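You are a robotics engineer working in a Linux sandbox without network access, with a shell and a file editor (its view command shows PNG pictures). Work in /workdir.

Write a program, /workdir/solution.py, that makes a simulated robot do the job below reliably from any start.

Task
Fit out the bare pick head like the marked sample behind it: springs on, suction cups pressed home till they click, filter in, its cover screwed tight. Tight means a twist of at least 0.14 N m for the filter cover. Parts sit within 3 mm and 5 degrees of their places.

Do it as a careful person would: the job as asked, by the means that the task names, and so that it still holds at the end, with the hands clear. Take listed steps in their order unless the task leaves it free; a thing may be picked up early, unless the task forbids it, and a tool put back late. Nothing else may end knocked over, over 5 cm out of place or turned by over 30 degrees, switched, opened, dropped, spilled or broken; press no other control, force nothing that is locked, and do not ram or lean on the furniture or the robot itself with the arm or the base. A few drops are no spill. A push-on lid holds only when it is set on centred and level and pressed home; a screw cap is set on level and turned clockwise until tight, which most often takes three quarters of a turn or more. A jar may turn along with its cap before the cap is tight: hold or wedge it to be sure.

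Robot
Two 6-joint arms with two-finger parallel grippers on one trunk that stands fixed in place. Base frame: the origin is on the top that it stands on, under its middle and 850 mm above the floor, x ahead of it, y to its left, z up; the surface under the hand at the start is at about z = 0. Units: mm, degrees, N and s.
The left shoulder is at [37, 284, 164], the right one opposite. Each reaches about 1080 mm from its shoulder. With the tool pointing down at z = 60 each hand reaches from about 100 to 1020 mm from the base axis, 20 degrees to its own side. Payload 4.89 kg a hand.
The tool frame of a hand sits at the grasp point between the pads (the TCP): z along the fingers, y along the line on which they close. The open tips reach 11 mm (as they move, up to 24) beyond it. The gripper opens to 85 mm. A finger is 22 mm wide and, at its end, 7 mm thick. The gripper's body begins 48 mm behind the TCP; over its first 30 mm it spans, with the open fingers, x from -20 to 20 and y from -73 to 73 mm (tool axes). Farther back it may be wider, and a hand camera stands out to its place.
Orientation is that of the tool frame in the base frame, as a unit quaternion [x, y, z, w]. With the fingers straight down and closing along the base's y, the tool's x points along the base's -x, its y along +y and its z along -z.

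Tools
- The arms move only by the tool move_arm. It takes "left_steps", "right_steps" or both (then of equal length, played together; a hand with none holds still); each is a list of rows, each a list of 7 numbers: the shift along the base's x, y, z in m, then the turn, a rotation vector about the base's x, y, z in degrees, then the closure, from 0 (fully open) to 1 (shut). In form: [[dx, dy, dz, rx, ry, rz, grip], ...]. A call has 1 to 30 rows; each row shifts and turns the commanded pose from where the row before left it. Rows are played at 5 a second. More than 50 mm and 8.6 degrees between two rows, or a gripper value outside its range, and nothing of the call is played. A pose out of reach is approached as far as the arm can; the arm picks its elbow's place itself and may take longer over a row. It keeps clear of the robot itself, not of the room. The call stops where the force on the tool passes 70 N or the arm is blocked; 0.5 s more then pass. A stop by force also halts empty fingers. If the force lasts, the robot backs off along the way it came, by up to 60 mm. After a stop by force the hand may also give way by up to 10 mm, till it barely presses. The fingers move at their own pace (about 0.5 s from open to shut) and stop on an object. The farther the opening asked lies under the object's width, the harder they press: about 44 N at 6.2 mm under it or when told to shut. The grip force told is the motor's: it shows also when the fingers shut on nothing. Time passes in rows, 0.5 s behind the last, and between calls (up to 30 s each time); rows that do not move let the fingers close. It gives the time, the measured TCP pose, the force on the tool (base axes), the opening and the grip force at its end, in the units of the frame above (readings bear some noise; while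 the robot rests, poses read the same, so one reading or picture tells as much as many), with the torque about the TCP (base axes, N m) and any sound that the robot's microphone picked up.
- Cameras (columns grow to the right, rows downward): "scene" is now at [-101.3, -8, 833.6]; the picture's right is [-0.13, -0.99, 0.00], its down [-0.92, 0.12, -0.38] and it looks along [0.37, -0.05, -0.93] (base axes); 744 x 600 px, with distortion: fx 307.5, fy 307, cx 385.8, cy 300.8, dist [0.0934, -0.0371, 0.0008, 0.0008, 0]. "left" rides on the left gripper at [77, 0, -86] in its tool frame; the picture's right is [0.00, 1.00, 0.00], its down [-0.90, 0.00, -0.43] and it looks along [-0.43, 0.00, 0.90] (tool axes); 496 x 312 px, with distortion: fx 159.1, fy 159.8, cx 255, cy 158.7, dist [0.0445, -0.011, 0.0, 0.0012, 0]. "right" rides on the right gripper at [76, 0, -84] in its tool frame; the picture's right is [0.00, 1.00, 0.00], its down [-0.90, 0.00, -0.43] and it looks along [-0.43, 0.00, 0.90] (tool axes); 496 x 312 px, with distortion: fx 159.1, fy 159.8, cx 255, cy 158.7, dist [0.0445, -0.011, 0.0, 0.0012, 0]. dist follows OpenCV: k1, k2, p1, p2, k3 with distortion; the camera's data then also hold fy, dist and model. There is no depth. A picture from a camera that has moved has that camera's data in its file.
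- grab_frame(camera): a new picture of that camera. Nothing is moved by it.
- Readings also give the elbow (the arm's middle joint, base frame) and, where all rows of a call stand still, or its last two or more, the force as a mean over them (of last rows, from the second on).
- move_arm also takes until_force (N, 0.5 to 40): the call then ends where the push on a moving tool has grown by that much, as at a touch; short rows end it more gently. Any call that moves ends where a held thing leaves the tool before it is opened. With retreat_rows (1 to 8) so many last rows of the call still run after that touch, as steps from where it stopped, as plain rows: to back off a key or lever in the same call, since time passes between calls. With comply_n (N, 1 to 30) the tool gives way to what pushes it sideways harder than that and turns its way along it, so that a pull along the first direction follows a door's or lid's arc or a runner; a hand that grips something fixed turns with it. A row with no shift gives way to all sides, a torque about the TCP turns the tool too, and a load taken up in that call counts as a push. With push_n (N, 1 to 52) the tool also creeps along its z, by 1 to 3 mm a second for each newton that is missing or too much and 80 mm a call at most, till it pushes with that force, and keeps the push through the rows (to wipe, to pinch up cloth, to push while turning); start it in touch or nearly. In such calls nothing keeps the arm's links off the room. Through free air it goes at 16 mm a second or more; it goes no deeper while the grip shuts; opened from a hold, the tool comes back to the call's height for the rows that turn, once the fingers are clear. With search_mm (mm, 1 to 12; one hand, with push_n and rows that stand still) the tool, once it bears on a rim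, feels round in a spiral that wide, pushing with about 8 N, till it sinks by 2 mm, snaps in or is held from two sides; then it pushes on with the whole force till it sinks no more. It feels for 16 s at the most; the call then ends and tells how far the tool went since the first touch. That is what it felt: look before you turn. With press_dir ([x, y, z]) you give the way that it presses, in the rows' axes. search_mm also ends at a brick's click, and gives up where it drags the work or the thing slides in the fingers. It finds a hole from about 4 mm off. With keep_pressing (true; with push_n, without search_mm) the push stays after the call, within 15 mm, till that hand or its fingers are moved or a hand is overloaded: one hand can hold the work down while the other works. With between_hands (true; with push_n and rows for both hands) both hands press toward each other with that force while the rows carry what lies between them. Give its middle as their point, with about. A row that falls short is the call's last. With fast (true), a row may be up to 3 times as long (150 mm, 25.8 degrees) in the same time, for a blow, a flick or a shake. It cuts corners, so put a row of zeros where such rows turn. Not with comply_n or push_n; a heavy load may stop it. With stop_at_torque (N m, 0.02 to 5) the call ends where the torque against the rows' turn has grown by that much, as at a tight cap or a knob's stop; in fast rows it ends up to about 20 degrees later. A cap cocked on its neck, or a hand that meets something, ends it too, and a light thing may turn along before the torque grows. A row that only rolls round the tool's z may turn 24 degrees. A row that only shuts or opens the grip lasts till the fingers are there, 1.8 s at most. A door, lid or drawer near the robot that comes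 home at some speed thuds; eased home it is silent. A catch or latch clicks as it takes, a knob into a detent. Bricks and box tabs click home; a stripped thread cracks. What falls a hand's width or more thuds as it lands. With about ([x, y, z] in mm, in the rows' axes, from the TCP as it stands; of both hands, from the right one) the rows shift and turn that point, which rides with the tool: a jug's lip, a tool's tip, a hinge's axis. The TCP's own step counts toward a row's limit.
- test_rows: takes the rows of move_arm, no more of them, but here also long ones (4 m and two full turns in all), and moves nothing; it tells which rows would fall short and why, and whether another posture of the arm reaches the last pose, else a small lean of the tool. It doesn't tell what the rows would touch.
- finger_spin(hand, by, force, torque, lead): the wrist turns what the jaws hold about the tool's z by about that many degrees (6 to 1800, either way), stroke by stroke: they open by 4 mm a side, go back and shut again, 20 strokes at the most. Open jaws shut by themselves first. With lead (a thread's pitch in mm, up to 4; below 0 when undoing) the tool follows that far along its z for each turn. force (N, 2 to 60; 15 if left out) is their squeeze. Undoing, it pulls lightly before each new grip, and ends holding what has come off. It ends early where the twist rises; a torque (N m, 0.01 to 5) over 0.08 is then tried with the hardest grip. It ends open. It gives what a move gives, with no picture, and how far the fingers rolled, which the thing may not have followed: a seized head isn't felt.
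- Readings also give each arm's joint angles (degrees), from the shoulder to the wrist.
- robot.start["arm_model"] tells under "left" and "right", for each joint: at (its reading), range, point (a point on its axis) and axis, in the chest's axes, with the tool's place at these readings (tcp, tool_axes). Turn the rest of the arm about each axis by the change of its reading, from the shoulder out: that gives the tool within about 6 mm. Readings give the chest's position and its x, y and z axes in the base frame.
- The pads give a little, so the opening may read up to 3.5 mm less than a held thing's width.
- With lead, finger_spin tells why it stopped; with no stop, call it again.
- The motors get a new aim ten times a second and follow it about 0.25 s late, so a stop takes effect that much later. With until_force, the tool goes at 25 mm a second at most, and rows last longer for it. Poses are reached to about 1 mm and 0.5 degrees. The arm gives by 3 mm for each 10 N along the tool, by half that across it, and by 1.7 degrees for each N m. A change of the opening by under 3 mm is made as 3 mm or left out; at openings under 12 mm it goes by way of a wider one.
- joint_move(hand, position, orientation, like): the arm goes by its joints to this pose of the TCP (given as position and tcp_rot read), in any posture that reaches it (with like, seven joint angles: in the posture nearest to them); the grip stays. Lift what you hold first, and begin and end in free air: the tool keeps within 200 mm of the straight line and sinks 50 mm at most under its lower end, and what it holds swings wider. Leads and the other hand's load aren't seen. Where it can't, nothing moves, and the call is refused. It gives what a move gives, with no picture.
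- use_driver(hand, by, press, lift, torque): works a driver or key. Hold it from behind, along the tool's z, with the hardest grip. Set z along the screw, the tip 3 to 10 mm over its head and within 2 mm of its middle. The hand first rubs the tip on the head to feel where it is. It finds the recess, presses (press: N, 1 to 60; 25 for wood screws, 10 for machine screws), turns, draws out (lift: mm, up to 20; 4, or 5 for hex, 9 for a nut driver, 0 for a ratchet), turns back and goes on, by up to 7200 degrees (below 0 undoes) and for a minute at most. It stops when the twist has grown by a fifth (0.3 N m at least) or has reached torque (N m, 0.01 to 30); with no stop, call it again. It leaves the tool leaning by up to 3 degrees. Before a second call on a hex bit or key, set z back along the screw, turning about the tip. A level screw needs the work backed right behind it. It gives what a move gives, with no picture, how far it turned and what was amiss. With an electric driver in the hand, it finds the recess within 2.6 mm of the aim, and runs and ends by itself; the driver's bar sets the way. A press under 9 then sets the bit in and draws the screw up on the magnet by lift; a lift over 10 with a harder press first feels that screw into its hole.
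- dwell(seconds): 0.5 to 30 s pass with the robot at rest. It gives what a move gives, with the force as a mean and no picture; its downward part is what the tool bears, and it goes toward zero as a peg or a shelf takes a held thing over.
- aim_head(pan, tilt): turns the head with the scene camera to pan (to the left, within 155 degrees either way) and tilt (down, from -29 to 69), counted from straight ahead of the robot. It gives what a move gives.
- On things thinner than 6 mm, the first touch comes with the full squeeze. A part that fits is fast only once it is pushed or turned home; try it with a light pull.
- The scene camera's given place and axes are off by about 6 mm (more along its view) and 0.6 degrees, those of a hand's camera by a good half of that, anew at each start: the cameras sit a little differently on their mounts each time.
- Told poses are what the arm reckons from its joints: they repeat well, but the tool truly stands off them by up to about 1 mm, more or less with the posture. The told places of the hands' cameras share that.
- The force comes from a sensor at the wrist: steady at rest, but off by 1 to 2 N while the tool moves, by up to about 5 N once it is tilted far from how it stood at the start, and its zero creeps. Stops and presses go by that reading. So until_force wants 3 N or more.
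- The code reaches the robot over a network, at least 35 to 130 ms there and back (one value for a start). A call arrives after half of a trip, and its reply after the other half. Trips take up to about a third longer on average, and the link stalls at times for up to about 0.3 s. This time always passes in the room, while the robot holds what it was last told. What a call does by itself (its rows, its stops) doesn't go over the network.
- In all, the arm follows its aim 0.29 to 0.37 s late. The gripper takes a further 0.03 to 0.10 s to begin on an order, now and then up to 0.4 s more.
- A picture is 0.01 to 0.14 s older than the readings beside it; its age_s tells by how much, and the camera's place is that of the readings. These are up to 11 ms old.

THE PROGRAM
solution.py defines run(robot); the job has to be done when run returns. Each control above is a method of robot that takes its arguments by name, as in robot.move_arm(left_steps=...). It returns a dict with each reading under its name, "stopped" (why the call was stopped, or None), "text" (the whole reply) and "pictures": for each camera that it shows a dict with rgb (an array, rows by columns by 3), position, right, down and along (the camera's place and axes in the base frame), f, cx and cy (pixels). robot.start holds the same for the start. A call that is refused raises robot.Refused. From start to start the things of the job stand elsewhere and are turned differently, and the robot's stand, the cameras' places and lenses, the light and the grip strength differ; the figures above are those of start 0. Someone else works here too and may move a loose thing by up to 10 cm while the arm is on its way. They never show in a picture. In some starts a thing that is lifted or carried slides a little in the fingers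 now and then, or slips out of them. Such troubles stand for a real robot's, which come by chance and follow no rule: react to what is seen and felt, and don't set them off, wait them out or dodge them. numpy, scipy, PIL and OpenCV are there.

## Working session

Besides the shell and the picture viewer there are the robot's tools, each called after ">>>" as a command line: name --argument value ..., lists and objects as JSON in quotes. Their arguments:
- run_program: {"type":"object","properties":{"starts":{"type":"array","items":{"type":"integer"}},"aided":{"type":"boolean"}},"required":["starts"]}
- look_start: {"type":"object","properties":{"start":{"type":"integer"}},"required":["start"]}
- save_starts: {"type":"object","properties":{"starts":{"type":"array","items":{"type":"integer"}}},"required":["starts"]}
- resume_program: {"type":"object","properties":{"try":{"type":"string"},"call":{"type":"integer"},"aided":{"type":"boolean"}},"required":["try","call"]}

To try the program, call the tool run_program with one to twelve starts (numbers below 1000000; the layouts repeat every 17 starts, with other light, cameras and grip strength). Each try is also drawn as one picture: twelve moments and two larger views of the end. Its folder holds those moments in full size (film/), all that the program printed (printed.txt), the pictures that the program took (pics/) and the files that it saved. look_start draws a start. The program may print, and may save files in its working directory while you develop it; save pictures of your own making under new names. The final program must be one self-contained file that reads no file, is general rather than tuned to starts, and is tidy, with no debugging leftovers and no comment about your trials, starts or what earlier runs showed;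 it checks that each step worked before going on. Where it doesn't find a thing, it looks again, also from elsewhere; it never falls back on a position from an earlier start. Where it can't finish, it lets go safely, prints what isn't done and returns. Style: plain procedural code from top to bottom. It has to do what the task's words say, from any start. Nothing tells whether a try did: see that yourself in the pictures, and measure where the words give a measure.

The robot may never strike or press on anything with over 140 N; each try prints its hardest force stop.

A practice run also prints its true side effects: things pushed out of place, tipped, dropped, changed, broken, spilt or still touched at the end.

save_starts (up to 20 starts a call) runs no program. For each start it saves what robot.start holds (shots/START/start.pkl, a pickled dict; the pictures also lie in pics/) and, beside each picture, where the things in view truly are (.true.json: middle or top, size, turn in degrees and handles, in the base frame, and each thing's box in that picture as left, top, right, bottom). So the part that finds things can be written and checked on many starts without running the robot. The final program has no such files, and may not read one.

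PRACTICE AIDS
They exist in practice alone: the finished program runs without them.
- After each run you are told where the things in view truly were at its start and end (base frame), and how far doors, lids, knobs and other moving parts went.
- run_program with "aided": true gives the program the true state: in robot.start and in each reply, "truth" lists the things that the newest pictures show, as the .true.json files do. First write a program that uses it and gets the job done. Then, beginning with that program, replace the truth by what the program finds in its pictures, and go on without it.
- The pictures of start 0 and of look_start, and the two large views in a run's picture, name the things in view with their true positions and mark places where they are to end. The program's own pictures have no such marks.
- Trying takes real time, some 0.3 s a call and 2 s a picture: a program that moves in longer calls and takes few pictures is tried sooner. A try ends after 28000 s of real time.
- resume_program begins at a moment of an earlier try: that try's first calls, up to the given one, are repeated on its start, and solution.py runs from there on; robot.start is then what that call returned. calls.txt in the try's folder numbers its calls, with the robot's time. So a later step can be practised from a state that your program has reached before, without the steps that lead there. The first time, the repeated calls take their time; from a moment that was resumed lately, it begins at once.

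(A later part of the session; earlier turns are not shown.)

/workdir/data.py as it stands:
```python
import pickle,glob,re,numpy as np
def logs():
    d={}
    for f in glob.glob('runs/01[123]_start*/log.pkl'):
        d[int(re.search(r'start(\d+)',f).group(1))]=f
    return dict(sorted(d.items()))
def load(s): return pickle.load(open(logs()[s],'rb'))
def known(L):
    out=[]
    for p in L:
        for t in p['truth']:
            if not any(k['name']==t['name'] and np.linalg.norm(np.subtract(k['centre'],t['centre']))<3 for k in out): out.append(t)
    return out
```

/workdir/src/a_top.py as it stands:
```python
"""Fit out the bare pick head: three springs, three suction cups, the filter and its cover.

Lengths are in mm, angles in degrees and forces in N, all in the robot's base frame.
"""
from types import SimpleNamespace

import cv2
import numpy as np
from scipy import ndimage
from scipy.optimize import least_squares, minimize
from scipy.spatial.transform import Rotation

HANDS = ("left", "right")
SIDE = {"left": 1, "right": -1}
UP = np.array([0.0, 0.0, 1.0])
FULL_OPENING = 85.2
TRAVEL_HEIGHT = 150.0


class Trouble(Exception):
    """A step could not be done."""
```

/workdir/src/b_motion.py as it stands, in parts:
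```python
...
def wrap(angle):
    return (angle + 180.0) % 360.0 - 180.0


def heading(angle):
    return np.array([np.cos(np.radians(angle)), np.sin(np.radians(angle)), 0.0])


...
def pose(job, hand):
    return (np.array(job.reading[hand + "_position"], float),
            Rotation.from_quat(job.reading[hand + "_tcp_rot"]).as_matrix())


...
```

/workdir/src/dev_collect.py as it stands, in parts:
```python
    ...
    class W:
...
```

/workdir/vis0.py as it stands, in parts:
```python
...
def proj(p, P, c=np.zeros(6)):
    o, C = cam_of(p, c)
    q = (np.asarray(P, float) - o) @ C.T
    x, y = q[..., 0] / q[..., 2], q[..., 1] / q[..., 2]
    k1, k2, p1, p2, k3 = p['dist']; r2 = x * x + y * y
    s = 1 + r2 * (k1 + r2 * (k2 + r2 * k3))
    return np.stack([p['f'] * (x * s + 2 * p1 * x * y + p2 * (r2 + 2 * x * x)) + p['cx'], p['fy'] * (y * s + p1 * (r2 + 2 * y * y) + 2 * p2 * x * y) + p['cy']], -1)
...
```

View /workdir/view/a.png

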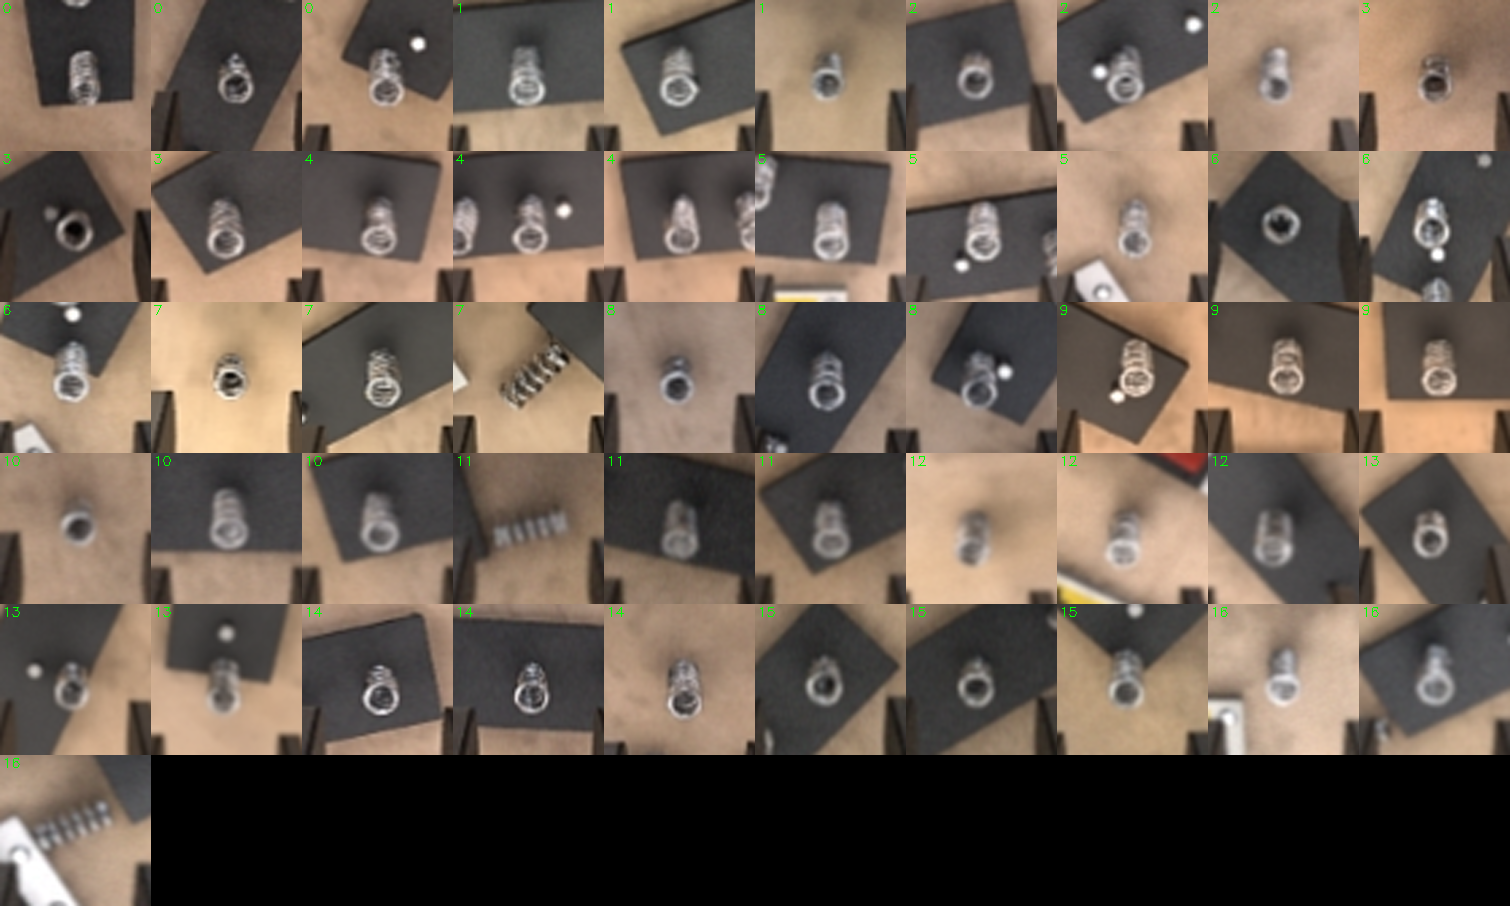

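View /workdir/view/b.png

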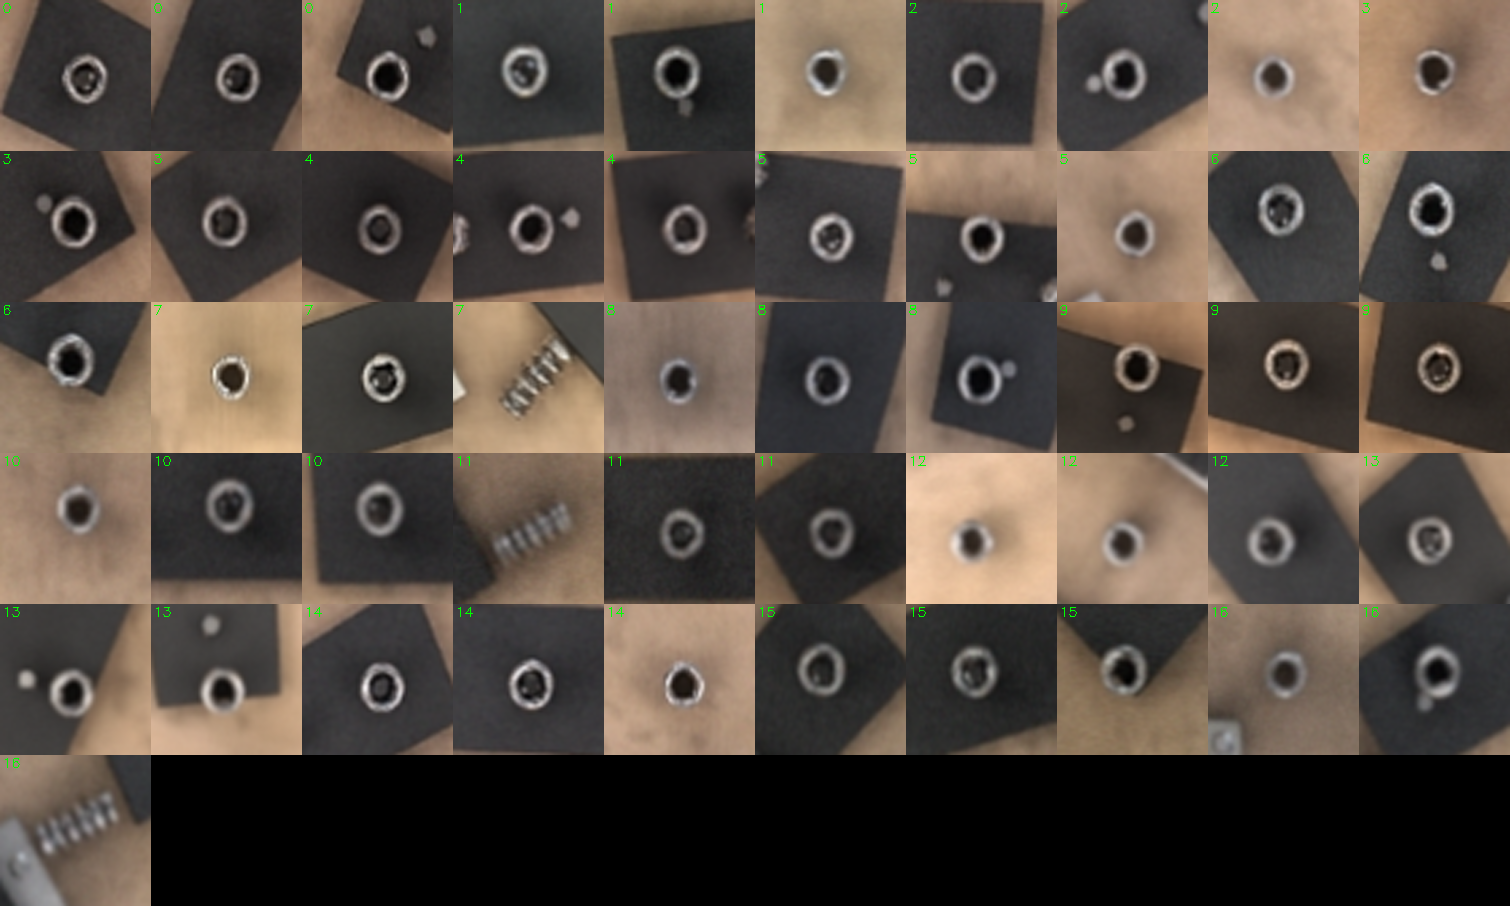

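```bash
cd /workdir && cat > v1.py <<'E'
from data import *; from vis0 import *
import sys
tiles=[]
for tag,name,n in eval(sys.argv[1]):
  for s in logs():
    L=load(s); k=0
    for p in L:
        if p['tag']==tag and name in p['part']['name'] and k<n:
            k+=1
            uv=proj(p,p['part']['centre'])
            im=cv2.getRectSubPix(p['rgb'],(60,60),tuple(map(float,uv)))[...,::-1]
            im=cv2.resize(im,None,fx=2.1,fy=2.1,interpolation=cv2.INTER_CUBIC)
            cv2.putText(im,str(s),(2,12),0,.45,(0,255,0),1); tiles.append(im)
c=12
while len(tiles)%c: tiles.append(tiles[0]*0)
cv2.imwrite(sys.argv[2],np.vstack([np.hstack(tiles[i:i+c]) for i in range(0,len(tiles),c)]))
E
python3 v1.py "[(t,n,1) for n in ('cup','cartridge','cover') for t in ('nadir','hover')]" view/a.png
```

```text
(no output)
```

View /workdir/view/a.png

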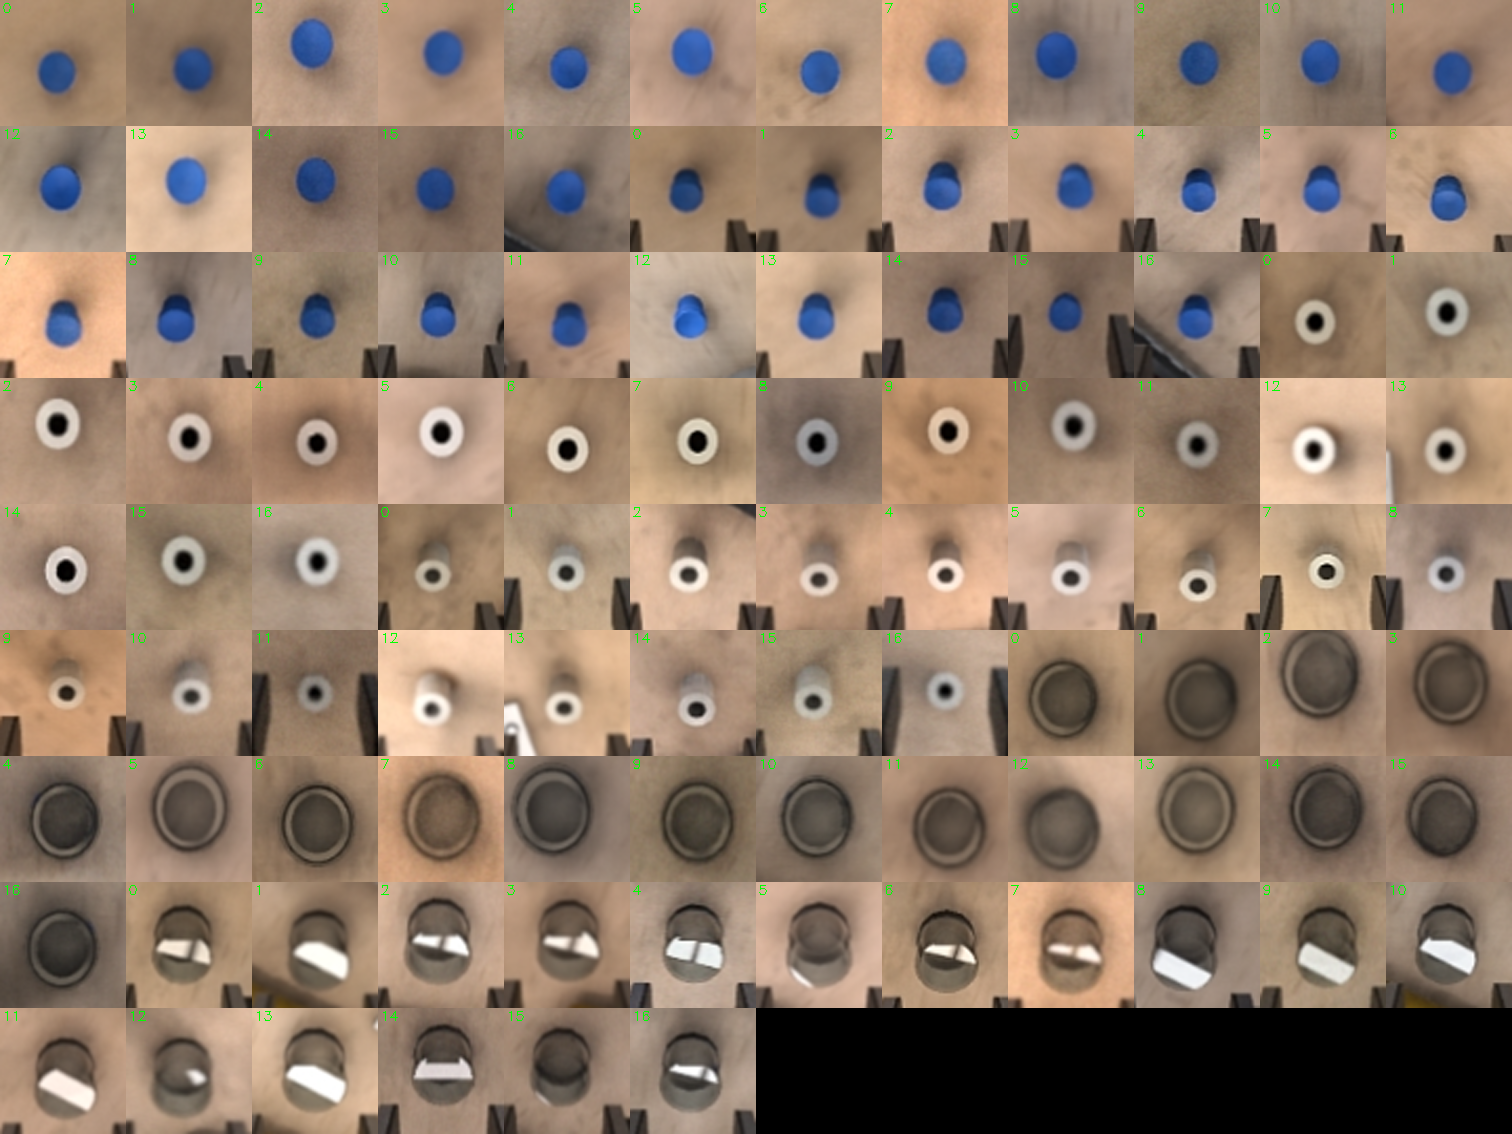

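```bash
cd /workdir && cat > v2.py <<'E'
from data import *; from vis0 import *
import sys
tiles=[]
L=load(int(sys.argv[1]))
for p in L:
    if p['tag']=='survey':
        im=p['rgb'][:230,:,::-1].copy()
        cv2.putText(im,p['hand']+str(np.round(p['position'][:2])),(2,12),0,.45,(0,255,0),1); tiles.append(im)
c=3
while len(tiles)%c: tiles.append(tiles[0]*0)
cv2.imwrite(sys.argv[2],np.vstack([np.hstack(tiles[i:i+c]) for i in range(0,len(tiles),c)]))
E
python3 v2.py 11 view/a.png
```

```text
(no output)
```

View /workdir/view/a.png

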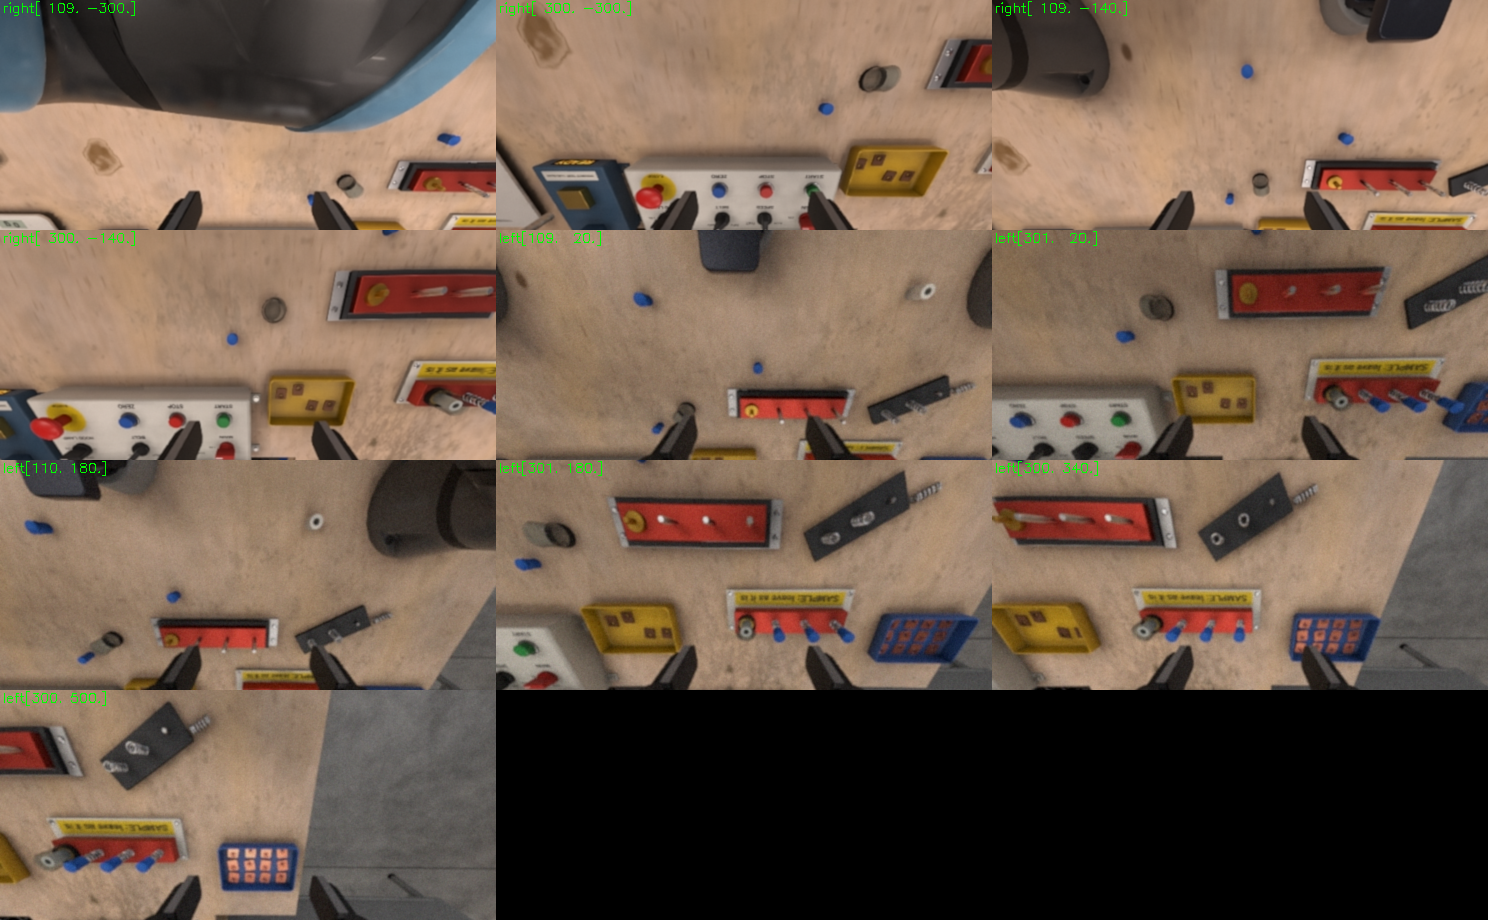

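```bash
cd /workdir && cat > src/c_camera.py <<'E'


# ---------------------------------------------------------------- the cameras

def as_shot(picture, hand):
    return SimpleNamespace(hand=hand, rgb=picture["rgb"].astype(np.float32) / 255.0,
                           origin=np.array(picture["position"], float),
                           axes=np.array([picture["right"], picture["down"], picture["along"]], float),
                           focus=np.array([picture["f"], picture["fy"]]),
                           middle=np.array([picture["cx"], picture["cy"]]), lens=picture["dist"])


def mounted(shot, mount):
    """The shot with its camera's place corrected by a shift and a turn in the camera's own axes."""
    turn = Rotation.from_rotvec(mount[3:], degrees=True).as_matrix()
    return SimpleNamespace(**{**vars(shot), "origin": shot.origin + mount[:3] @ shot.axes, "axes": turn.T @ shot.axes})


def look(job, hand):
    return mounted(as_shot(job.robot.grab_frame(camera=hand)["pictures"][hand], hand), job.mounts[hand])


def project(shot, points):
    local = (np.asarray(points, float) - shot.origin) @ shot.axes.T
    depth = np.maximum(local[..., 2], 0.45 * np.hypot(local[..., 0], local[..., 1]) + 1e-6)
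    x, y = local[..., 0] / depth, local[..., 1] / depth
    k1, k2, p1, p2, k3 = shot.lens
    rr = x * x + y * y
    bulge = 1.0 + rr * (k1 + rr * (k2 + rr * k3))
    return shot.middle + shot.focus * np.stack([x * bulge + 2 * p1 * x * y + p2 * (rr + 2 * x * x),
                                                y * bulge + p1 * (rr + 2 * y * y) + 2 * p2 * x * y], axis=-1)


def in_view(shot, pixels):
    """Which pixels lie in the picture and are not hidden by the fingers."""
    aside, below = np.abs(pixels[..., 0] - shot.middle[0]), pixels[..., 1] - shot.middle[1]
    return (aside < 232) & (pixels[..., 1] > 3) & (below < np.where(aside < 45, 4, np.where(aside < 125, 22, 60)))


def sample(image, pixels):
    flat = np.clip(pixels, -9.0, 999.0).astype(np.float32).reshape(len(pixels), -1, 2)
    values = cv2.remap(image, flat, None, cv2.INTER_CUBIC, borderMode=cv2.BORDER_REPLICATE)
    return values.reshape(pixels.shape[:-1] + image.shape[2:])


def level_grid(low, high, step, height):
    x, y = np.meshgrid(np.arange(low[0], high[0] + 1e-6, step), np.arange(low[1], high[1] + 1e-6, step), indexing="ij")
    return np.stack([x, y, np.full_like(x, height)], axis=-1)


def redness(rgb):
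    return (rgb[..., 0] - rgb[..., 1]) / (rgb[..., 0] + 0.08)


def blueness(rgb):
    return (rgb[..., 2] - rgb[..., 0]) / (rgb[..., 2] + 0.08)


# ---------------------------------------------------------------- the pick head

def on_head(head, along, across=0.0, height=0.0):
    """A point by its distance from the block's middle towards the spindles, to their left, and over its top."""
    return (head[:3] + np.multiply.outer(along, heading(head[3])) + np.multiply.outer(across, heading(head[3] + 90.0))
            + np.multiply.outer(height, UP))


def find_head(shot):
    """The red block that has a brass boss and no cups: its top's middle, heading, length and width, or None."""
    grid = level_grid(shot.origin - 450.0, shot.origin + 450.0, 2.0, BLOCK_TOP)
    pixels = project(shot, grid)
    rgb, seen = sample(shot.rgb, pixels), in_view(shot, pixels)
    red = ndimage.binary_closing((redness(rgb) > 0.45) & seen, np.ones((5, 5)))
    labels, count = ndimage.label(red)
    for label in np.flatnonzero(np.bincount(labels.ravel())[1:] > 1200) + 1:
        patch = labels == label
        middle, sides, angle = cv2.minAreaRect(grid[patch][:, :2].astype(np.float32))
        head = np.array([*middle, BLOCK_TOP, angle + 90.0 * (sides[1] > sides[0]), BLOCK_LENGTH, BLOCK_WIDTH])
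        around = ndimage.binary_dilation(patch, iterations=3)
        if (abs(max(sides) - BLOCK_LENGTH) > 16.0 or abs(min(sides) - BLOCK_WIDTH) > 16.0 or not seen[around].all()
                or (blueness(rgb[ndimage.binary_dilation(patch, iterations=12)]) > 0.4).sum() > 60):
            continue
        ends = [sample(shot.rgb, project(shot, on_head(head, way * BOSS + np.linspace(-9, 9, 7), 0.0, 5.0)))
                for way in (1, -1)]
        brass = [np.mean(end[:, 1] - end[:, 2]) for end in ends]
        if max(brass) - min(brass) > 0.05:
            head[3] += 180.0 * (brass[1] > brass[0])
            return head
    return None


def outline(head):
    """Points round the block's top, and the outward direction at each."""
    lengthwise, crosswise = np.linspace(-0.47, 0.47, 40) * head[4], np.linspace(-0.36, 0.36, 12) * head[5]
    points = [on_head(head, lengthwise, way * head[5] / 2) for way in (1, -1)]
    points += [on_head(head, way * head[4] / 2, crosswise) for way in (1, -1)]
    outward = [np.tile(heading(head[3] + turn), (len(side), 1)) for turn, side in zip((90, -90, 0, 180), points)]
    return np.vstack(points), np.vstack(outward)


def trace_outline(shot, head, reach):
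    """Where the red top ends in the picture, within `reach` pixels of where it is thought to."""
    points, outward = outline(head)
    pixels = project(shot, points)
    across = (project(shot, points + np.cross(outward, UP)) - pixels)[:, ::-1] * [1, -1]
    across *= np.sign(((project(shot, points + outward) - pixels) * across).sum(1))[:, None]
    across /= np.linalg.norm(across, axis=1)[:, None]
    steps = np.arange(-reach - 0.75, reach + 0.8, 0.25)
    profile = sample(shot.rgb[..., 0] - shot.rgb[..., 1], pixels[:, None] + steps[:, None] * across[:, None])
    fall, rows = profile[:, :-6] - profile[:, 6:], np.arange(len(points))
    best = np.clip(fall.argmax(1), 1, fall.shape[1] - 2)
    before, peak, after = (fall[rows, best + k] for k in (-1, 0, 1))
    offset = steps[best + 3] + 0.125 * np.clip((before - after) / np.minimum(before - 2 * peak + after, -1e-6), -2, 2)
    side_hidden = ((shot.origin - points) * outward).sum(1) < 3.0
    usable = side_hidden & in_view(shot, pixels) & (peak > 0.3 * np.percentile(peak, 75)) & (peak > 0.02)
    return pixels + offset[:, None] * across, across, usable


def fit_head(shots, head, doubt, mount_doubt, reaches):
    """Fit the block and a correction of the camera's mount to the outline; also tells the share of it that fits."""
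    prior, spread = np.r_[head, np.zeros(6)], np.r_[doubt, mount_doubt]
    free = spread > 0
    values = prior.copy()

    def misses(change, traces):
        values[free] = prior[free] + change * spread[free]
        points = outline(values[:6])[0]
        return np.concatenate([((project(mounted(shot, values[6:]), points) - edge) * across).sum(1)[usable]
                               for shot, (edge, across, usable) in zip(shots, traces)])

    change = np.zeros(free.sum())
    for reach in reaches:
        traces = [trace_outline(mounted(shot, values[6:]), values[:6], reach) for shot in shots]
        change = least_squares(lambda each: np.r_[misses(each, traces), 0.15 * each], change,
                               loss="cauchy", f_scale=0.2 * reach).x
        left = misses(change, traces)
    return values[:6], values[6:], (np.abs(left) < 0.6).sum() / max(len(left), 25 * len(shots))
E
python3 - <<'E'
s=open('/workdir/src/a_top.py').read()
s=s.replace("TRAVEL_HEIGHT = 150.0\n","""TRAVEL_HEIGHT = 150.0

BLOCK_LENGTH, BLOCK_WIDTH, BLOCK_TOP = 200.0, 44.0, 28.0
SPINDLES, BOSS = (78.0, 26.0, -26.0), -78.0
""")
open('/workdir/src/a_top.py','w').write(s)
E
cat > lib.py <<'E'
import glob,time,sys,pickle
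from data import *
for _f in sorted(glob.glob('/workdir/src/[a-g]_*.py')):
    exec(compile(open(_f).read(),_f,'exec'))
np.set_printoptions(suppress=True,precision=2,linewidth=220)
E
cat > t_cal.py <<'E'
from lib import *
res={}
for s in logs():
    L=load(s); T=[t for t in known(L) if 'head' in t['name']][0]
    found=[(p['tag'],find_head(as_shot(p,p['hand']))) for p in L if p['tag'] in('find','survey')]
    ok=[f for t,f in found if f is not None]
    print(s,T['centre'][:2],'found',len(ok),'of',len(found),'first',found[0][1] is not None,'worst',np.abs(np.array(ok)[:,:2]-T['centre'][:2]).max(0),np.abs(wrap(np.array(ok)[:,3]-90)).max().round(1))
    for h in HANDS:
        V=[as_shot(p,h) for p in L if p['tag']=='cal' and p['hand']==h]
        t=time.time()
        head,mount,share=fit_head(V,ok[0],[10,10,.5,5,1,1],[4,4,5,.4,.4,.4],(12,6,3,1.5,1.5))
        print('   ',h,len(V),head-[*T['centre'][:2],28,90,200,44],mount,round(share,2),round(time.time()-t,1))
        res[s,h]=head,mount
pickle.dump(res,open('cal.pkl','wb'))
E
python3 t_cal.py
```

```text
0 [275.0, 0.0] found 3 of 11 first True worst [4.7 7.6] 0.6
    left 10 [ 0.03 -0.19  0.02 -0.08 -0.86 -0.5 ] [-3.52 -1.05 -0.92 -0.22 -0.    0.07] 0.99 0.5
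    right 10 [-0.9  -0.23  6.93 -0.01 -0.63 -0.1 ] [  3.56   3.32 -17.47  -0.07   0.18  -0.29] 0.99 0.5
1 [275.0, 50.0] found 3 of 11 first True worst [2.93 2.  ] 0.6
    left 10 [-0.15 -0.02  8.93 -0.04 -0.23 -0.11] [ 0.7   2.84 -7.66 -0.54  0.05  0.29] 0.97 0.7
    right 10 [ 0.44  0.69  0.59  0.14 -0.13  0.12] [-1.4  -1.36 -3.56 -0.04  0.05  0.12] 0.98 0.6
2 [275.0, 0.0] found 3 of 11 first True worst [7.4 4.1] 0.0
    left 10 [-0.18 -0.16 -0.73  0.11 -0.07  0.13] [ 1.21  1.54 -3.54  0.06  0.66 -0.14] 0.96 0.5
    right 10 [-0.37 -0.27  0.24 -0.05 -0.82 -0.26] [ 1.61  1.9   9.35 -0.09 -0.03 -0.09] 0.96 0.5
3 [275.0, 50.0] found 3 of 11 first True worst [2.8 1.7] 0.9
    left 10 [ 0.41 -0.28 -0.13 -0.07 -0.41 -0.15] [ 0.38 -1.34  2.4  -0.57 -0.15  0.3 ] 0.98 0.7
    right 10 [-0.06 -0.76  0.79 -0.04 -0.55 -0.09] [-1.6   3.38  0.12  0.12  0.17  0.14] 0.98 0.6
4 [275.0, 0.0] found 3 of 11 first True worst [2.3 3.2] 0.0
    left 10 [ 0.49  0.09 -0.2   0.14 -0.45  0.13] [-1.29  3.86 -4.98  0.48  0.32 -0.33] 0.99 0.4
    right 10 [-0.    0.5  -0.06 -0.01 -0.52 -0.29] [-0.    3.4  -6.82  0.57 -0.16  0.  ] 0.96 0.5
5 [275.0, 0.0] found 3 of 11 first True worst [3.8 2.1] 0.0
    left 10 [ 0.24 -0.18  8.69 -0.11 -0.16 -0.11] [ -0.4    0.56 -13.79  -0.91   0.     0.21] 0.95 0.7
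    right 10 [-0.72  0.7   0.8   0.04 -0.95 -0.21] [0.11 2.48 5.69 0.4  0.29 0.  ] 0.98 0.6
6 [225.0, 50.0] found 3 of 11 first True worst [5.1 3.1] 0.0
    left 10 [-0.05  0.14 -1.37  0.08  0.08 -0.03] [ 1.55  2.24  4.94 -0.08 -0.11  0.04] 0.98 0.6
    right 10 [-0.03  1.07  0.09 -0.15 -0.07 -0.26] [-0.42 -2.39 -1.42  0.15  0.01  0.24] 0.99 0.6
7 [275.0, 0.0] found 3 of 11 first True worst [1.2  3.49] 0.6
    left 10 [-0.12 -0.12 -0.1   0.02 -0.67 -0.41] [-0.84  3.04 -2.57  0.61 -0.39 -0.18] 1.0 0.6
    right 10 [ 0.71 -0.63 -0.23 -0.19 -0.32  0.13] [ 0.13 -0.59  6.32  0.68 -0.24 -0.18] 0.95 0.8
8 [275.0, 0.0] found 3 of 11 first True worst [2.9 8.3] 0.0
    left 10 [-0.2  -0.13  0.27 -0.04 -0.51 -0.31] [ 0.41 -0.74 -2.09 -0.18  0.19 -0.33] 0.97 0.8
    right 10 [-0.39 -0.66  0.56 -0.11 -1.18 -0.65] [ 4.41 -1.33  6.78 -0.07  0.43 -0.09] 0.99 0.5
9 [275.0, 50.0] found 3 of 11 first True worst [1.7 4. ] 0.0
    left 10 [ 1.08  0.22  0.32 -0.16 -1.07 -0.39] [-0.1   4.35 -3.93 -0.53 -0.24  0.08] 0.99 0.5
    right 10 [ 1.08  0.55 -0.03 -0.06 -1.12 -0.48] [-1.46  0.36 -2.6  -0.3  -0.17  0.06] 0.95 0.5
10 [275.0, 0.0] found 3 of 11 first True worst [4.8 4. ] 0.0
    left 10 [-0.55  0.28 -0.22  0.08 -0.07  0.32] [-1.29  4.01  3.28 -0.08  0.03 -0.14] 0.94 0.6
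    right 10 [-0.3  -0.17  0.6  -0.06 -0.15 -0.33] [-0.03  0.33 -4.83 -0.35  0.46 -0.07] 0.97 0.6
11 [275.0, 100.0] found 3 of 11 first True worst [2.8 3.1] 0.0
    left 11 [ 0.22  0.55 -0.64  0.06  0.67  0.46] [ 0.15  0.07 -6.   -0.11  0.07 -0.22] 0.93 0.6
    right 10 [-0.25  0.37  0.08  0.18 -0.11  0.06] [-1.35 -3.16 -2.78  0.03  0.12 -0.43] 0.98 0.4
12 [275.0, 300.0] found 2 of 13 first False worst [4.4 4.4] 0.6
    left 11 [ 0.4  -0.09  0.14  0.05  0.57  0.38] [ 2.96 -1.91 -4.51  0.15  0.13 -0.01] 0.93 0.5
    right 1 [ 0.78 -1.64  0.02 -0.66  0.09 -0.02] [-0.43 -0.18  2.8   0.25 -0.09 -0.04] 0.97 0.1
13 [275.0, 100.0] found 3 of 11 first True worst [5.6 4.5] 0.0
    left 11 [ 0.32  0.04  0.35  0.07 -0.04 -0.05] [ 0.98 -0.01 -6.33  0.37  0.3  -0.13] 0.97 0.6
    right 10 [-0.26  1.12  0.6   0.03 -0.9  -0.23] [ 1.78  1.68  4.17  0.06  0.04 -0.2 ] 0.97 0.4
14 [275.0, 0.0] found 3 of 11 first True worst [2.5 1.4] 0.0
    left 10 [-0.02 -0.07  0.33  0.04 -1.07 -0.49] [-1.76 -2.45  0.81 -0.08  0.12  0.14] 0.98 0.5
    right 10 [ 1.24 -0.41  0.86  0.13 -0.5  -0.02] [-1.38  5.07 -1.34  0.08  0.08 -0.34] 0.98 0.5
15 [275.0, 0.0] found 3 of 11 first True worst [0.9 4.7] 0.0
    left 10 [-0.48  1.18  0.24 -0.08  0.24 -0.06] [ 1.66 -0.95  1.68 -0.29  0.4   0.23] 0.91 0.6
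    right 10 [ 0.02  1.08 -0.04  0.1   0.67  0.22] [ 3.03  3.21 -7.45 -0.18  0.27 -0.33] 0.97 0.6
16 [225.0, 0.0] found 3 of 11 first True worst [6.5 7.3] 0.0
    left 10 [ 0.08 -0.2   0.27 -0.02  1.03  0.67] [-1.98  3.22 -3.21 -0.02  0.66 -0.44] 0.92 0.6
    right 10 [ 0.33  0.83  7.15  0.15  0.57 -0.01] [  1.53   2.47 -12.76  -0.44  -0.07  -0.5 ] 0.99 0.5
```

```bash
cd /workdir && python3 - <<'E'
s=open('src/c_camera.py').read()
s=s.replace("""        change = least_squares(lambda each: np.r_[misses(each, traces), 0.15 * each], change,
                               loss="cauchy", f_scale=0.2 * reach).x
""","""        change = least_squares(lambda each: np.r_[softened(misses(each, traces), 0.2 * reach), 0.3 * each], change).x
""")
s=s.replace('''def fit_head(''','''def softened(misses, scale):
    """Misses shrunk so that stray ones have little say in a least squares fit."""
    return np.sign(misses) * scale * np.sqrt(np.log1p((misses / scale) ** 2))


def fit_head(''')
open('src/c_camera.py','w').write(s)
E
sed -i 's/\[10,10,.5,5,1,1\]/[10,10,.3,5,.5,.5]/' t_cal.py; python3 t_cal.py | grep -v found
```

```text
    left 10 [ 0.05 -0.15  0.01 -0.1  -0.61 -0.41] [-3.67 -1.13 -1.19 -0.25  0.05  0.09] 0.99 0.7
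    right 10 [-0.91 -0.24  0.03 -0.08 -0.53 -0.1 ] [  3.63   0.2  -11.29  -0.1    0.16  -0.23] 0.99 0.5
    left 10 [-0.15 -0.    0.05 -0.1  -0.18 -0.09] [ 0.75 -0.75  0.33 -0.48  0.02  0.34] 0.95 0.6
    right 10 [ 0.43  0.7   0.04  0.13 -0.37  0.03] [-1.34 -1.52 -2.8  -0.01  0.04  0.12] 0.98 0.5
    left 10 [-0.21 -0.15 -0.06  0.09 -0.06  0.16] [ 1.29  1.8  -4.19  0.05  0.64 -0.12] 0.96 0.7
    right 10 [-0.37 -0.28  0.04 -0.01 -0.62 -0.24] [ 1.55  1.76  9.35 -0.1  -0.02 -0.11] 0.95 0.7
    left 10 [ 0.41 -0.28 -0.   -0.02 -0.34 -0.13] [ 0.32 -1.3   2.22 -0.57 -0.13  0.27] 0.98 0.7
    right 10 [-0.08 -0.75  0.04 -0.04 -0.48 -0.1 ] [-1.56  3.08  0.77  0.12  0.16  0.14] 0.97 0.8
    left 10 [ 0.49  0.07 -0.04  0.13 -0.39  0.12] [-1.29  3.72 -5.18  0.42  0.32 -0.32] 0.98 0.8
    right 10 [-0.01  0.52 -0.02 -0.03 -0.37 -0.26] [ 0.04  3.25 -7.01  0.52 -0.17  0.01] 0.96 0.6
    left 10 [ 0.25 -0.18  0.05 -0.06 -0.29 -0.16] [-0.43 -2.73 -5.78 -0.79  0.03  0.17] 0.95 0.8
    right 10 [-0.72  0.69  0.06  0.05 -0.68 -0.21] [0.14 2.   6.12 0.36 0.28 0.  ] 0.98 0.7
    left 10 [ 0.03  0.14 -1.    0.08 -0.15 -0.09] [ 1.54  2.54  4.88 -0.03 -0.11  0.04] 0.98 0.6
    right 10 [-0.04  1.08  0.04 -0.16 -0.06 -0.25] [-0.38 -2.43 -1.4   0.15 -0.    0.24] 0.99 0.6
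    left 10 [-0.12 -0.12 -0.03  0.02 -0.55 -0.42] [-0.91  2.85 -2.76  0.55 -0.37 -0.18] 1.0 0.6
    right 10 [ 0.71 -0.62 -0.   -0.19 -0.19  0.12] [ 0.03 -0.64  6.    0.63 -0.21 -0.17] 0.95 0.9
    left 10 [-0.21 -0.14  0.02 -0.04 -0.35 -0.26] [ 0.42 -0.81 -2.01 -0.17  0.18 -0.35] 0.97 0.6
    right 10 [-0.38 -0.66  0.06 -0.1  -0.93 -0.59] [ 4.42 -1.7   7.01 -0.12  0.43 -0.1 ] 0.99 0.6
    left 10 [ 1.08  0.2   0.01 -0.13 -0.84 -0.35] [-0.14  4.16 -3.83 -0.55 -0.24  0.07] 0.99 0.8
    right 10 [ 1.07  0.57 -0.01 -0.05 -0.69 -0.35] [-1.6   0.15 -3.04 -0.37 -0.12  0.06] 0.96 0.8
    left 10 [-0.56  0.25 -0.02  0.05  0.01  0.27] [-1.21  3.97  3.03 -0.11 -0.   -0.13] 0.94 0.6
    right 10 [-0.28 -0.16  0.03 -0.08 -0.06 -0.27] [-0.03  0.19 -4.42 -0.33  0.46 -0.06] 0.98 0.6
    left 11 [ 0.22  0.53 -0.06  0.08  0.31  0.36] [ 0.18  1.2  -5.97  0.17  0.06 -0.26] 0.94 1.1
    right 10 [-0.25  0.36  0.01  0.17 -0.23  0.03] [-1.34 -3.19 -2.61  0.03  0.12 -0.42] 0.98 0.6
    left 11 [ 0.4  -0.1   0.    0.07  0.43  0.35] [ 2.86 -1.99 -4.2   0.15  0.16 -0.01] 0.94 0.8
    right 1 [ 1.08 -1.66  0.01 -0.67  0.03 -0.  ] [-0.43 -0.34  3.    0.12 -0.09 -0.04] 0.97 0.2
    left 11 [0.33 0.03 0.01 0.08 0.05 0.06] [ 1.01 -0.24 -6.17  0.33  0.29 -0.14] 0.96 1.0
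    right 10 [-0.25  1.12  0.05  0.05 -0.73 -0.19] [ 1.84  1.47  4.48  0.06  0.02 -0.24] 0.98 1.1
    left 10 [-0.03 -0.07  0.04  0.01 -0.92 -0.46] [-1.76 -2.66  0.93 -0.1   0.12  0.15] 0.99 0.8
    right 10 [ 1.26 -0.38  0.05  0.11 -0.46 -0.03] [-1.42  4.61 -0.64  0.04  0.09 -0.32] 0.98 0.7
    left 10 [-0.49  1.17  0.01 -0.1   0.16 -0.09] [ 1.74 -1.03  1.92 -0.28  0.38  0.24] 0.91 0.6
    right 10 [ 0.03  1.09 -0.03  0.05  0.55  0.21] [ 3.13  3.05 -7.33 -0.22  0.24 -0.32] 0.97 0.7
    left 10 [ 0.09 -0.27 -0.   -0.08  0.6   0.58] [-1.85  3.28 -2.58  0.02  0.6  -0.38] 0.89 1.7
    right 10 [0.32 0.83 0.04 0.15 0.5  0.  ] [ 1.47 -0.34 -6.18 -0.37 -0.06 -0.51] 0.99 0.8
```

```bash
cd /workdir && cat > t_prof.py <<'E'
from lib import *
cal=pickle.load(open('cal.pkl','rb'))
TOP={'spindle spring':15,'suction cup':10.5,'filter cartridge':13,'filter cover':19}
rad=np.arange(0,22,.5); ang=np.radians(np.arange(0,360,10))
ring=np.stack([np.cos(ang),np.sin(ang),0*ang],-1)
P={}
for s in logs():
    for p in load(s):
        if p['tag']!='nadir': continue
        t=p['part']; c=np.array(t['centre'],float)
        if c[2]<8: continue
        sh=mounted(as_shot(p,p['hand']),cal[s,p['hand']][1])
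        c[2]+=TOP[t['name']]
        best=None
        R={'spindle spring':7,'suction cup':11,'filter cartridge':10,'filter cover':18}[t['name']]
        for dx in np.arange(-2,2.1,.25):
            for dy in np.arange(-2,2.1,.25):
                v=sample(sh.rgb,project(sh,c+[dx,dy,0]+rad[rad<R][:,None,None]*ring))
                sc=(v.var(1).sum(1)*rad[rad<R]).sum()
                if best is None or sc<best[0]: best=(sc,dx,dy)
        v=np.median(sample(sh.rgb,project(sh,c+[best[1],best[2],0]+rad[:,None,None]*ring)),1)
        P.setdefault((t['name'],t['centre'][2]),[]).append((v,best[1:]))
im=np.full((900,1500,3),255,np.uint8)
for i,(k,V) in enumerate(P.items()):
    e=np.array([b for v,b in V]); print(k,len(V),'err sd',e.std(0),'max',abs(e).max(0))
    x0=i*300+10
    for j,(f,lo,hi) in enumerate([(lambda v:v.mean(1),0,1),(lambda v:np.log((v[:,2]+.03)/(v[:,0]+.03)),-.8,1.5)]):
        y0=j*450+430
        for r in range(0,22,2): cv2.line(im,(x0+r*13,y0),(x0+r*13,y0-400),(220,220,220)); cv2.putText(im,str(r),(x0+r*13-4,y0+14),0,.4,(0,0,0))
        for v,b in V:
            cv2.polylines(im,[np.c_[x0+rad*13,y0-(f(v)-lo)/(hi-lo)*400].astype(np.int32)],False,[int(x) for x in np.random.randint(0,200,3)],1,cv2.LINE_AA)
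    cv2.putText(im,str(k),(x0,15),0,.5,(0,0,0))
cv2.imwrite('view/a.png',im)
E
python3 t_prof.py
```

```text
('filter cartridge', 13.0) 17 err sd [0.57 0.51] max [1.  1.5]
('suction cup', 10.0) 51 err sd [0.62 0.69] max [1.25 1.5 ]
('filter cover', 19.0) 17 err sd [0.6  0.82] max [1.25 2.  ]
('spindle spring', 23.0) 37 err sd [0.63 0.42] max [1.25 1.  ]
('spindle spring', 15.0) 11 err sd [0.27 0.36] max [0.75 0.75]
```

View /workdir/view/a.png

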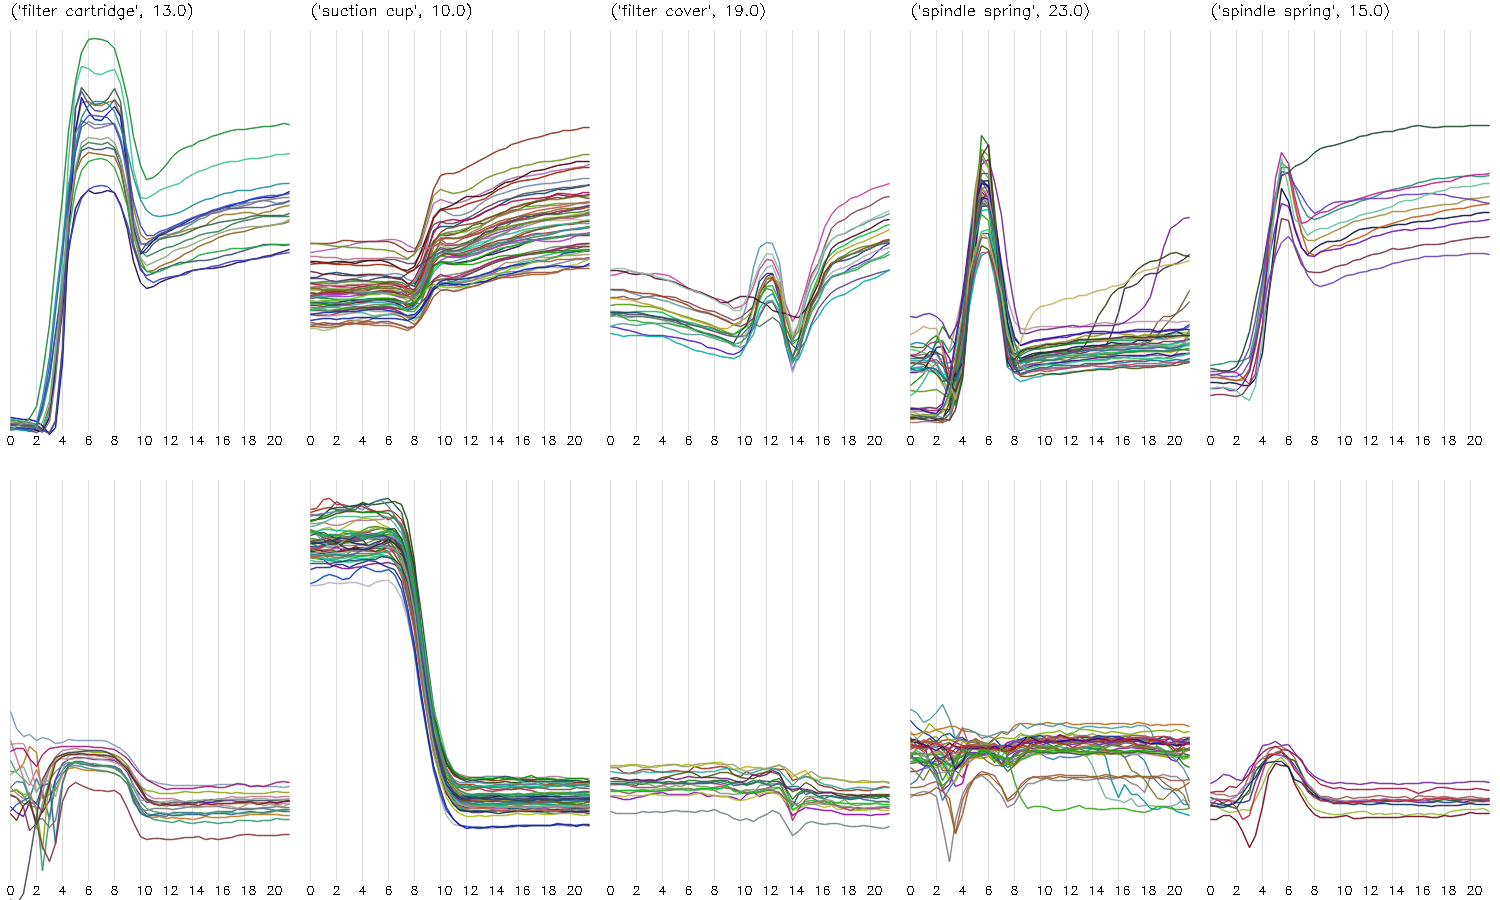

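```bash
cd /workdir && cat > t_map.py <<'E'
from lib import *
cal=pickle.load(open('cal.pkl','rb'))
def tones(rgb):
    l=np.log(cv2.GaussianBlur(rgb,(0,0),0.7)+0.04)
    return np.stack([l.mean(-1), l[...,2]-l[...,0], l[...,1]-0.55*l[...,0]-0.45*l[...,2]],-1)
rows=[]
for s in map(int,sys.argv[1:]):
    L=load(s); head=cal[s,'left'][0]
    S=[mounted(as_shot(p,p['hand']),cal[s,p['hand']][1]) for p in L if p['tag']=='survey']
    grid=level_grid([-20,head[1]-480],[520,head[1]+480],2,12.)
    acc=np.zeros(grid.shape); W=np.zeros(grid.shape[:2])+1e-9
    for sh in S:
        px=project(sh,grid); seen=in_view(sh,px); T=sample(tones(sh.rgb),px)
        d=np.hypot(*(grid-sh.origin)[...,:2].transpose(2,0,1))
        near=seen&(d<250)&(T[...,1]<-0.12)&(T[...,1]>-0.9)&(T[...,0]>-1.4)
        ref=np.median(T[near],0)
        if s==int(sys.argv[1]): print(sh.hand,ref,near.sum())
        w=seen*np.exp(-(d/130)**2)+seen*1e-6
        acc+=w[...,None]*(T-ref); W+=w
    M=acc/W[...,None]
    f=lambda a,k: np.clip(128+k*a,0,255).astype(np.uint8)[::-1,::-1]
    rows.append(np.hstack([f(M[...,0],120),f(M[...,1],350),f(M[...,2],900)]))
cv2.imwrite('view/a.png',np.vstack(rows))
E
python3 t_map.py 11 16 12 8
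```

```text
right [-0.42 -0.37 -0.03] 7633
right [-0.56 -0.37 -0.03] 18523
right [-0.48 -0.37 -0.03] 26362
right [-0.55 -0.37 -0.03] 25936
left [-0.62 -0.35 -0.01] 27190
left [-0.79 -0.36 -0.01] 22979
left [-0.63 -0.35 -0.01] 24259
left [-0.66 -0.35 -0.01] 20684
left [-0.56 -0.34 -0.01] 22146
left [-0.56 -0.33 -0.01] 16074
```

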